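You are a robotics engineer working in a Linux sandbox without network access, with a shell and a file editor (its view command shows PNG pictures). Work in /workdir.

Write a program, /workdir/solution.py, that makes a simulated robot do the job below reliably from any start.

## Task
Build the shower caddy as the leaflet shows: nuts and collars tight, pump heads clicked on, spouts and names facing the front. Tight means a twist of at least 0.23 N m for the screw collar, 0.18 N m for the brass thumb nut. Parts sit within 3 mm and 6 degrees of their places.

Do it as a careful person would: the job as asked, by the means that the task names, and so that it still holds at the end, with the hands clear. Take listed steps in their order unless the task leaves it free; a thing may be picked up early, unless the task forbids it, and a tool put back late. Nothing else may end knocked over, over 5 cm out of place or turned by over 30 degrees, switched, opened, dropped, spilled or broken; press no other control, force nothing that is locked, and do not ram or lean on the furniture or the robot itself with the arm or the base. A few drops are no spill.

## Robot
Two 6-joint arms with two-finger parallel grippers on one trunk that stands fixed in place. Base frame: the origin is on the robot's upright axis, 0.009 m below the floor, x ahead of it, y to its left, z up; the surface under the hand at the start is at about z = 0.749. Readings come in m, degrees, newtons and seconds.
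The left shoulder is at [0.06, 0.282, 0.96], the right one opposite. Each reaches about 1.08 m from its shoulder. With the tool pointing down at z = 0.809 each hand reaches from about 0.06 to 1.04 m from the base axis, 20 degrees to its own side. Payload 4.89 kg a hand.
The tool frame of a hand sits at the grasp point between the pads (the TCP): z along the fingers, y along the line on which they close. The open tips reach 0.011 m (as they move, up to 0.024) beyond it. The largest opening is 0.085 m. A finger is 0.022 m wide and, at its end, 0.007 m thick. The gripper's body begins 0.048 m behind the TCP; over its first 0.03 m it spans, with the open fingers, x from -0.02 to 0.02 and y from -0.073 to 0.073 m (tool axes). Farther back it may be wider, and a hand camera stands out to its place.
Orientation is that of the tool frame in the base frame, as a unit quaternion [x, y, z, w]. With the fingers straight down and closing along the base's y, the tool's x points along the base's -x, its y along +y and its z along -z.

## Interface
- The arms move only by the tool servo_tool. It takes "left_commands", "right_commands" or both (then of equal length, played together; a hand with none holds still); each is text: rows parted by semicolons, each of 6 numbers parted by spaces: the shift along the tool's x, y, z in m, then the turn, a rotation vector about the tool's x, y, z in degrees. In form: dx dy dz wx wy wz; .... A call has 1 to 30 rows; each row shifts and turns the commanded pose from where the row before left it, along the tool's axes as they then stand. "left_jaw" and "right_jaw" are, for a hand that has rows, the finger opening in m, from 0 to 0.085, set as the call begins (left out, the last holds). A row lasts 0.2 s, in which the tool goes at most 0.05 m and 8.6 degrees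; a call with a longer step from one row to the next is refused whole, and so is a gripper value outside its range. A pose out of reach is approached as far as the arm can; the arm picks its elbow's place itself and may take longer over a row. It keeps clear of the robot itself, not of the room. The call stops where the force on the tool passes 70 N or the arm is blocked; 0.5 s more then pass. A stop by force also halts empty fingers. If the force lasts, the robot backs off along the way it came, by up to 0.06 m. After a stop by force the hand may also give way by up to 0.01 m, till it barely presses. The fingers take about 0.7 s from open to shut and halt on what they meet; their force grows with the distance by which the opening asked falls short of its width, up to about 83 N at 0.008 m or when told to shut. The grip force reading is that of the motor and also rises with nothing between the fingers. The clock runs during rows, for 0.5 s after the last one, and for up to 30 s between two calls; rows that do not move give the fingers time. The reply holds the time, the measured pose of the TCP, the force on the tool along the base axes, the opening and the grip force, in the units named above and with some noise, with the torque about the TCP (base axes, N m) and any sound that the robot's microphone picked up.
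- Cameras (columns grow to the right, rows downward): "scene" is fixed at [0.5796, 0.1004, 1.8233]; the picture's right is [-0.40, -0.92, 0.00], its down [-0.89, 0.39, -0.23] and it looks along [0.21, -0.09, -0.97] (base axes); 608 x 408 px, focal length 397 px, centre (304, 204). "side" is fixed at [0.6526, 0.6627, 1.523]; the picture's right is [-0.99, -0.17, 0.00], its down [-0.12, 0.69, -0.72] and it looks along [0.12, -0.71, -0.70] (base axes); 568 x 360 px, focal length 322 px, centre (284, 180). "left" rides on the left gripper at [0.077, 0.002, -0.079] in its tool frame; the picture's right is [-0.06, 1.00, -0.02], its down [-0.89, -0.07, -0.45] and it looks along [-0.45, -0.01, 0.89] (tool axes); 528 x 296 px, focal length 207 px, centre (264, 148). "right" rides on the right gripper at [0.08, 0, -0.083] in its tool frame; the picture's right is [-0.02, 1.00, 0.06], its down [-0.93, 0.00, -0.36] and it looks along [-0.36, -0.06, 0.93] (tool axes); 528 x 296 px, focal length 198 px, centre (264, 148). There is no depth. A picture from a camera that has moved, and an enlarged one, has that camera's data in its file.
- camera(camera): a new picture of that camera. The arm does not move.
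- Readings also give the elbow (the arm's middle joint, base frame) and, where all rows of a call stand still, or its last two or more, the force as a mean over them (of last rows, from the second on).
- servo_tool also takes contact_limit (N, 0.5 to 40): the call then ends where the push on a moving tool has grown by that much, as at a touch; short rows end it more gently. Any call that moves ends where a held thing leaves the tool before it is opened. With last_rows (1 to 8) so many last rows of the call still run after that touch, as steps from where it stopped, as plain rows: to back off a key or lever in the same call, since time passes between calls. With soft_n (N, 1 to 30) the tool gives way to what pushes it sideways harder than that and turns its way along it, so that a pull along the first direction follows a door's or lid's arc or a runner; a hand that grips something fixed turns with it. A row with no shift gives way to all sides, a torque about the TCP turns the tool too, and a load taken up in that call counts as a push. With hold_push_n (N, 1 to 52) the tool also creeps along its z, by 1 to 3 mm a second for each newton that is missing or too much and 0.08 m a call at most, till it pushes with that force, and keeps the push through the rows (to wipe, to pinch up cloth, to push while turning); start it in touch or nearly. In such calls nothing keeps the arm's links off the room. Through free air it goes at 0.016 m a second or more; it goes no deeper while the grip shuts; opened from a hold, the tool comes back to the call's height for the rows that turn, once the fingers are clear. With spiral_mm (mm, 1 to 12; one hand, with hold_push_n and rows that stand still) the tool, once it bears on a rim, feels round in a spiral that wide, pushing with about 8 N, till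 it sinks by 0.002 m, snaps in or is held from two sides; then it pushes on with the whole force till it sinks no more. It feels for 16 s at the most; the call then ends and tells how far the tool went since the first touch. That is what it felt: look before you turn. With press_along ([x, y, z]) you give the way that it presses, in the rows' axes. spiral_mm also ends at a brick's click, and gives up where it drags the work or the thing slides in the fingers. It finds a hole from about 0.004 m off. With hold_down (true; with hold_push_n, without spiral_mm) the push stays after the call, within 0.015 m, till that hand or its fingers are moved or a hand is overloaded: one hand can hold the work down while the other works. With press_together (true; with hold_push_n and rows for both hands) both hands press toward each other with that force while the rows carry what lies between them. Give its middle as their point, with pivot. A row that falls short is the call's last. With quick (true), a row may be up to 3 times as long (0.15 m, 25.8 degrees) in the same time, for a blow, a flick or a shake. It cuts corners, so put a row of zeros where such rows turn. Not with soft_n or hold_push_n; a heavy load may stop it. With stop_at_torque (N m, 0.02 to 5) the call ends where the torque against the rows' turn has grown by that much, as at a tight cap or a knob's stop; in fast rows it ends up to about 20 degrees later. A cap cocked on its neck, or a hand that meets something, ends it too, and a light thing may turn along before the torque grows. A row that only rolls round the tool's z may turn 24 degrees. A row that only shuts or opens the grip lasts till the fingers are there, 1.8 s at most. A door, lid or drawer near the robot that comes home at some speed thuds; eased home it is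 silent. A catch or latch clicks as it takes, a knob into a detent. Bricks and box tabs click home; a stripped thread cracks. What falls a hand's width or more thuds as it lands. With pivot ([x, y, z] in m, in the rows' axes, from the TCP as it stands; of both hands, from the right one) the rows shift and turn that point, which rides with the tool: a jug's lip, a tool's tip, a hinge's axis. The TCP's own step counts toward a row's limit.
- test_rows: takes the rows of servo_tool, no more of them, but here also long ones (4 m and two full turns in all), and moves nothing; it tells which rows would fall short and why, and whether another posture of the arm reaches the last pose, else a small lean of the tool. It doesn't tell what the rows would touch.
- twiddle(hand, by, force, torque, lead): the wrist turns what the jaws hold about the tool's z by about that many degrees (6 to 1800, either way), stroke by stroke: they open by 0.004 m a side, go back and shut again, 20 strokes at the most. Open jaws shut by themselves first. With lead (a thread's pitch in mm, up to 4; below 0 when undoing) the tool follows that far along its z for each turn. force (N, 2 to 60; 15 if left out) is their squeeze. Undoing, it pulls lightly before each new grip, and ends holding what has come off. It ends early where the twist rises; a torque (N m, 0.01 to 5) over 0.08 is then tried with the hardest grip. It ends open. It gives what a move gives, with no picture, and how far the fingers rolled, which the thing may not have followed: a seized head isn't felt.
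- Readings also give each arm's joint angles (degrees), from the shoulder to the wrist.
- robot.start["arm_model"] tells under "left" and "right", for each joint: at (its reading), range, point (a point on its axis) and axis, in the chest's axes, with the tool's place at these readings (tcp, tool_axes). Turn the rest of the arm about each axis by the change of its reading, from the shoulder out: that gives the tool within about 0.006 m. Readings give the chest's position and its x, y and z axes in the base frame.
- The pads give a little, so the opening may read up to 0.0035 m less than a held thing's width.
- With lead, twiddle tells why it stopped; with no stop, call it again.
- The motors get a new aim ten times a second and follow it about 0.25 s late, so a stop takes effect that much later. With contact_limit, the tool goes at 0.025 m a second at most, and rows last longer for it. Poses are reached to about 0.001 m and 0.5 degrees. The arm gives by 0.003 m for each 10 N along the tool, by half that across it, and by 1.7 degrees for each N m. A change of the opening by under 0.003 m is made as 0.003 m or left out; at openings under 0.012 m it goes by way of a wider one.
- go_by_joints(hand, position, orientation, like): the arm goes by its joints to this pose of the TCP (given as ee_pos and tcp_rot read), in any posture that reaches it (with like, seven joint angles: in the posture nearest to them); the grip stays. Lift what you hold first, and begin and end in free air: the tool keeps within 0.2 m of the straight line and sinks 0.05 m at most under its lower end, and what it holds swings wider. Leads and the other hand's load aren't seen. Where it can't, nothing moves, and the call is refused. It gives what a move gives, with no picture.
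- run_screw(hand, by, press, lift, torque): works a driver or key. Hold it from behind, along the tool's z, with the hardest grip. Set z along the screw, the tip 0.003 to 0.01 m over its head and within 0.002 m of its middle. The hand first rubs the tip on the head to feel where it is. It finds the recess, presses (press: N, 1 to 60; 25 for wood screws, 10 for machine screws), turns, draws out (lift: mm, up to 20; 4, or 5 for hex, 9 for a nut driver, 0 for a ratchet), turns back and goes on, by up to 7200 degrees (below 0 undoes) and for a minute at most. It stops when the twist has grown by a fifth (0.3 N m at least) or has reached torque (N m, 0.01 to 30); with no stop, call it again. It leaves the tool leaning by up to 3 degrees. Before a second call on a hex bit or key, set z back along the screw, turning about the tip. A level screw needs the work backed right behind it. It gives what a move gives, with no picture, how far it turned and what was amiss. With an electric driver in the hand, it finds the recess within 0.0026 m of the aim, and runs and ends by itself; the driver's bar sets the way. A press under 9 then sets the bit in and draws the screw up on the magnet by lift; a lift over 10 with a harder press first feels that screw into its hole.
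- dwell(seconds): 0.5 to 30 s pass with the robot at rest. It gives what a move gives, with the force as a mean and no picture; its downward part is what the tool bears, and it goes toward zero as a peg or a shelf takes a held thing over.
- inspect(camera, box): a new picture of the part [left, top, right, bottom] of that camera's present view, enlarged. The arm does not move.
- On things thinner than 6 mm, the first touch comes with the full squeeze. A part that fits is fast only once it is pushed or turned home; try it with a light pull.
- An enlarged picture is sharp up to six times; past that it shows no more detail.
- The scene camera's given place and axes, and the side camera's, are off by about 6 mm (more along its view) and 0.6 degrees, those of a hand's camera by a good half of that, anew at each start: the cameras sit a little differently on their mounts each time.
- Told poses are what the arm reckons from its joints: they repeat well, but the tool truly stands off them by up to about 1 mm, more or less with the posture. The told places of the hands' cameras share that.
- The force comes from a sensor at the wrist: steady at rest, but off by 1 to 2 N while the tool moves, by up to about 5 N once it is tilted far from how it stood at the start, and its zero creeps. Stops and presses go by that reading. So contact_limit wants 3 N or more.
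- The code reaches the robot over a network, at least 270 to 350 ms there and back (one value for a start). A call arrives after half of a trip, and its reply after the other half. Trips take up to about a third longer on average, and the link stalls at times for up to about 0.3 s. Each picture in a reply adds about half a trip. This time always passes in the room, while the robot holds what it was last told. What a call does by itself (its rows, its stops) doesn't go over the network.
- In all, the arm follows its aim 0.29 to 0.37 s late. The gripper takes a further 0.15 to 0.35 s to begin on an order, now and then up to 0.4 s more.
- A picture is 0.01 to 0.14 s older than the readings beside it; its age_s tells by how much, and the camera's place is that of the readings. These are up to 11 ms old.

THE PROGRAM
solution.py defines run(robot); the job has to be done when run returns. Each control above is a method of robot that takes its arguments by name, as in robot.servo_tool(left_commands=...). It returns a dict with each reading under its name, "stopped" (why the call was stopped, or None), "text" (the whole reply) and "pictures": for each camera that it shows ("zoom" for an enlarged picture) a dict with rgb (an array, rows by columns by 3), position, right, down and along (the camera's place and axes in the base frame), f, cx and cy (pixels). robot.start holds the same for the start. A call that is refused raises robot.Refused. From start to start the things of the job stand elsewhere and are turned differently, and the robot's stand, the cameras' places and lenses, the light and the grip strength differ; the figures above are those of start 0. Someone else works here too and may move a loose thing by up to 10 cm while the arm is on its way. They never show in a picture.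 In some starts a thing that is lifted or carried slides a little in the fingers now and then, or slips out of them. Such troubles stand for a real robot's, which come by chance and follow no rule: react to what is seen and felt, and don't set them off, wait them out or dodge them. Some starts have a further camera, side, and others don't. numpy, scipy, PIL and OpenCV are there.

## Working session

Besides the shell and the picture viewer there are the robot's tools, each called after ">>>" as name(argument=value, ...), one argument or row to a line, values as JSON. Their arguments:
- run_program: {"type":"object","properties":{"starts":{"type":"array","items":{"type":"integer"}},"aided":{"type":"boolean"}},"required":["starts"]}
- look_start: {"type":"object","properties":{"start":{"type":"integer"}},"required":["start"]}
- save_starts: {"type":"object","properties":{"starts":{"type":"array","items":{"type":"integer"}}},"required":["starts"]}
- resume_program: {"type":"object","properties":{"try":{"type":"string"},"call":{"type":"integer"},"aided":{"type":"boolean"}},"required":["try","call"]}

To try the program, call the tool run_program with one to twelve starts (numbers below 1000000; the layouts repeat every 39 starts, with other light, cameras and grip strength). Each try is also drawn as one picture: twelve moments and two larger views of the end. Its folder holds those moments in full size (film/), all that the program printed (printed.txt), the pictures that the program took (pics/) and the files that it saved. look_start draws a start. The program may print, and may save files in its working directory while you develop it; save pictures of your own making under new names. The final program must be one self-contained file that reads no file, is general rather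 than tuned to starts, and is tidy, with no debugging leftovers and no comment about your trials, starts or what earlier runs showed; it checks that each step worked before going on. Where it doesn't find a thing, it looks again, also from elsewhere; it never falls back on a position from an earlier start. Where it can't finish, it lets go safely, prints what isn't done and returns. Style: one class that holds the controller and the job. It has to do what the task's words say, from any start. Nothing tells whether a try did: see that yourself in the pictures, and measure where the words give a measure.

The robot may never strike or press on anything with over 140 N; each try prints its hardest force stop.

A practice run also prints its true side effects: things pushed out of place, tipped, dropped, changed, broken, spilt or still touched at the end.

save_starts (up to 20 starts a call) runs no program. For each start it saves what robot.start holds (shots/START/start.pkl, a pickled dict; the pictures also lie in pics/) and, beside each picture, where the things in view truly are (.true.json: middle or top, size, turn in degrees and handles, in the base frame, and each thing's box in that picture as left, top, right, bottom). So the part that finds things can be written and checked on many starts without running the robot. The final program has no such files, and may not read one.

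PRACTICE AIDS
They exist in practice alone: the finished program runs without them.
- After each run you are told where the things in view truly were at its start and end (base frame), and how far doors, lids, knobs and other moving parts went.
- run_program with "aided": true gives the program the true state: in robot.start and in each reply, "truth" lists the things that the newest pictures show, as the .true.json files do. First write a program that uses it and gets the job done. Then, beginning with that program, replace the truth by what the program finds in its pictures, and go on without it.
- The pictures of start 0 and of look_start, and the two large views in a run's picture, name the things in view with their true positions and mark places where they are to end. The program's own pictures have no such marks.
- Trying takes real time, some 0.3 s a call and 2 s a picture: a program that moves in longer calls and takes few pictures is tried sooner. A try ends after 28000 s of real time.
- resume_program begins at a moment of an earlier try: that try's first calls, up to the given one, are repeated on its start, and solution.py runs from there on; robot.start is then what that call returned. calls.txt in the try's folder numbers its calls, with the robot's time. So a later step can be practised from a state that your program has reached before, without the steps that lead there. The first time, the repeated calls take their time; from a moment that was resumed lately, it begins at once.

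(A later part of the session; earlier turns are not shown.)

View /workdir/view/a.png

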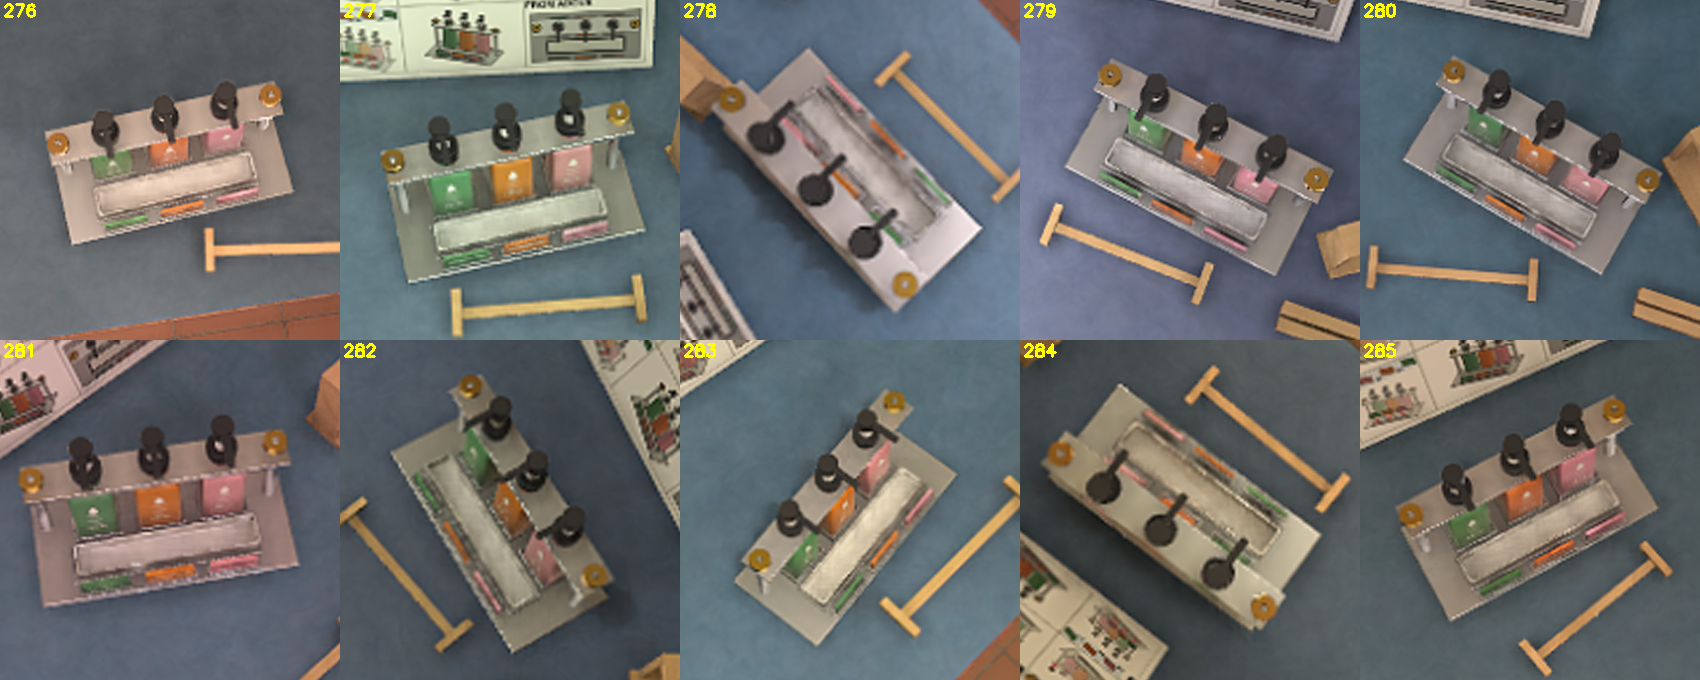

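View /workdir/view/b.png

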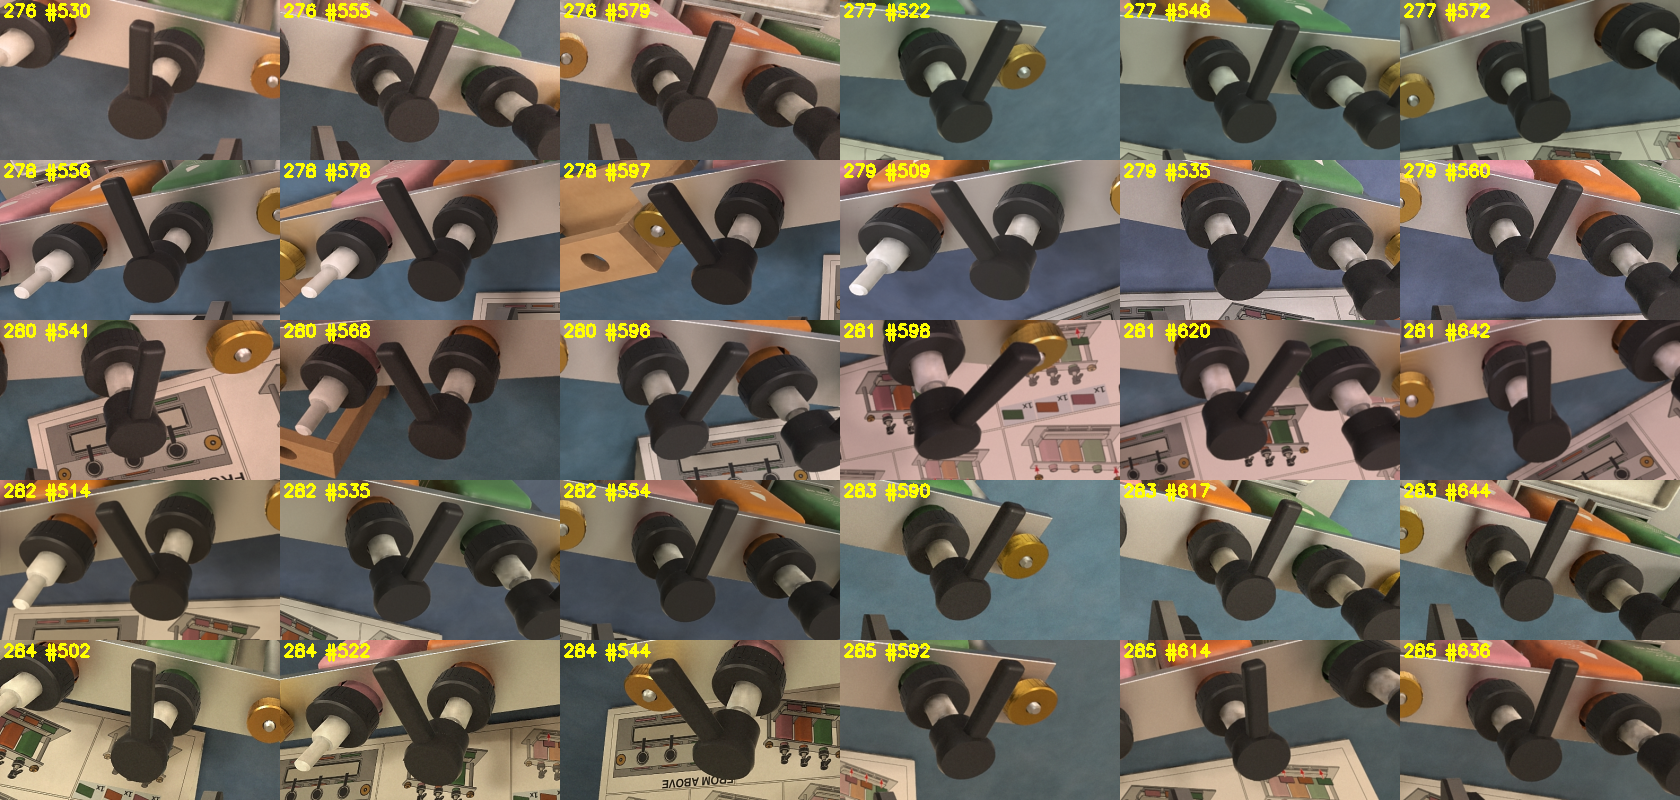

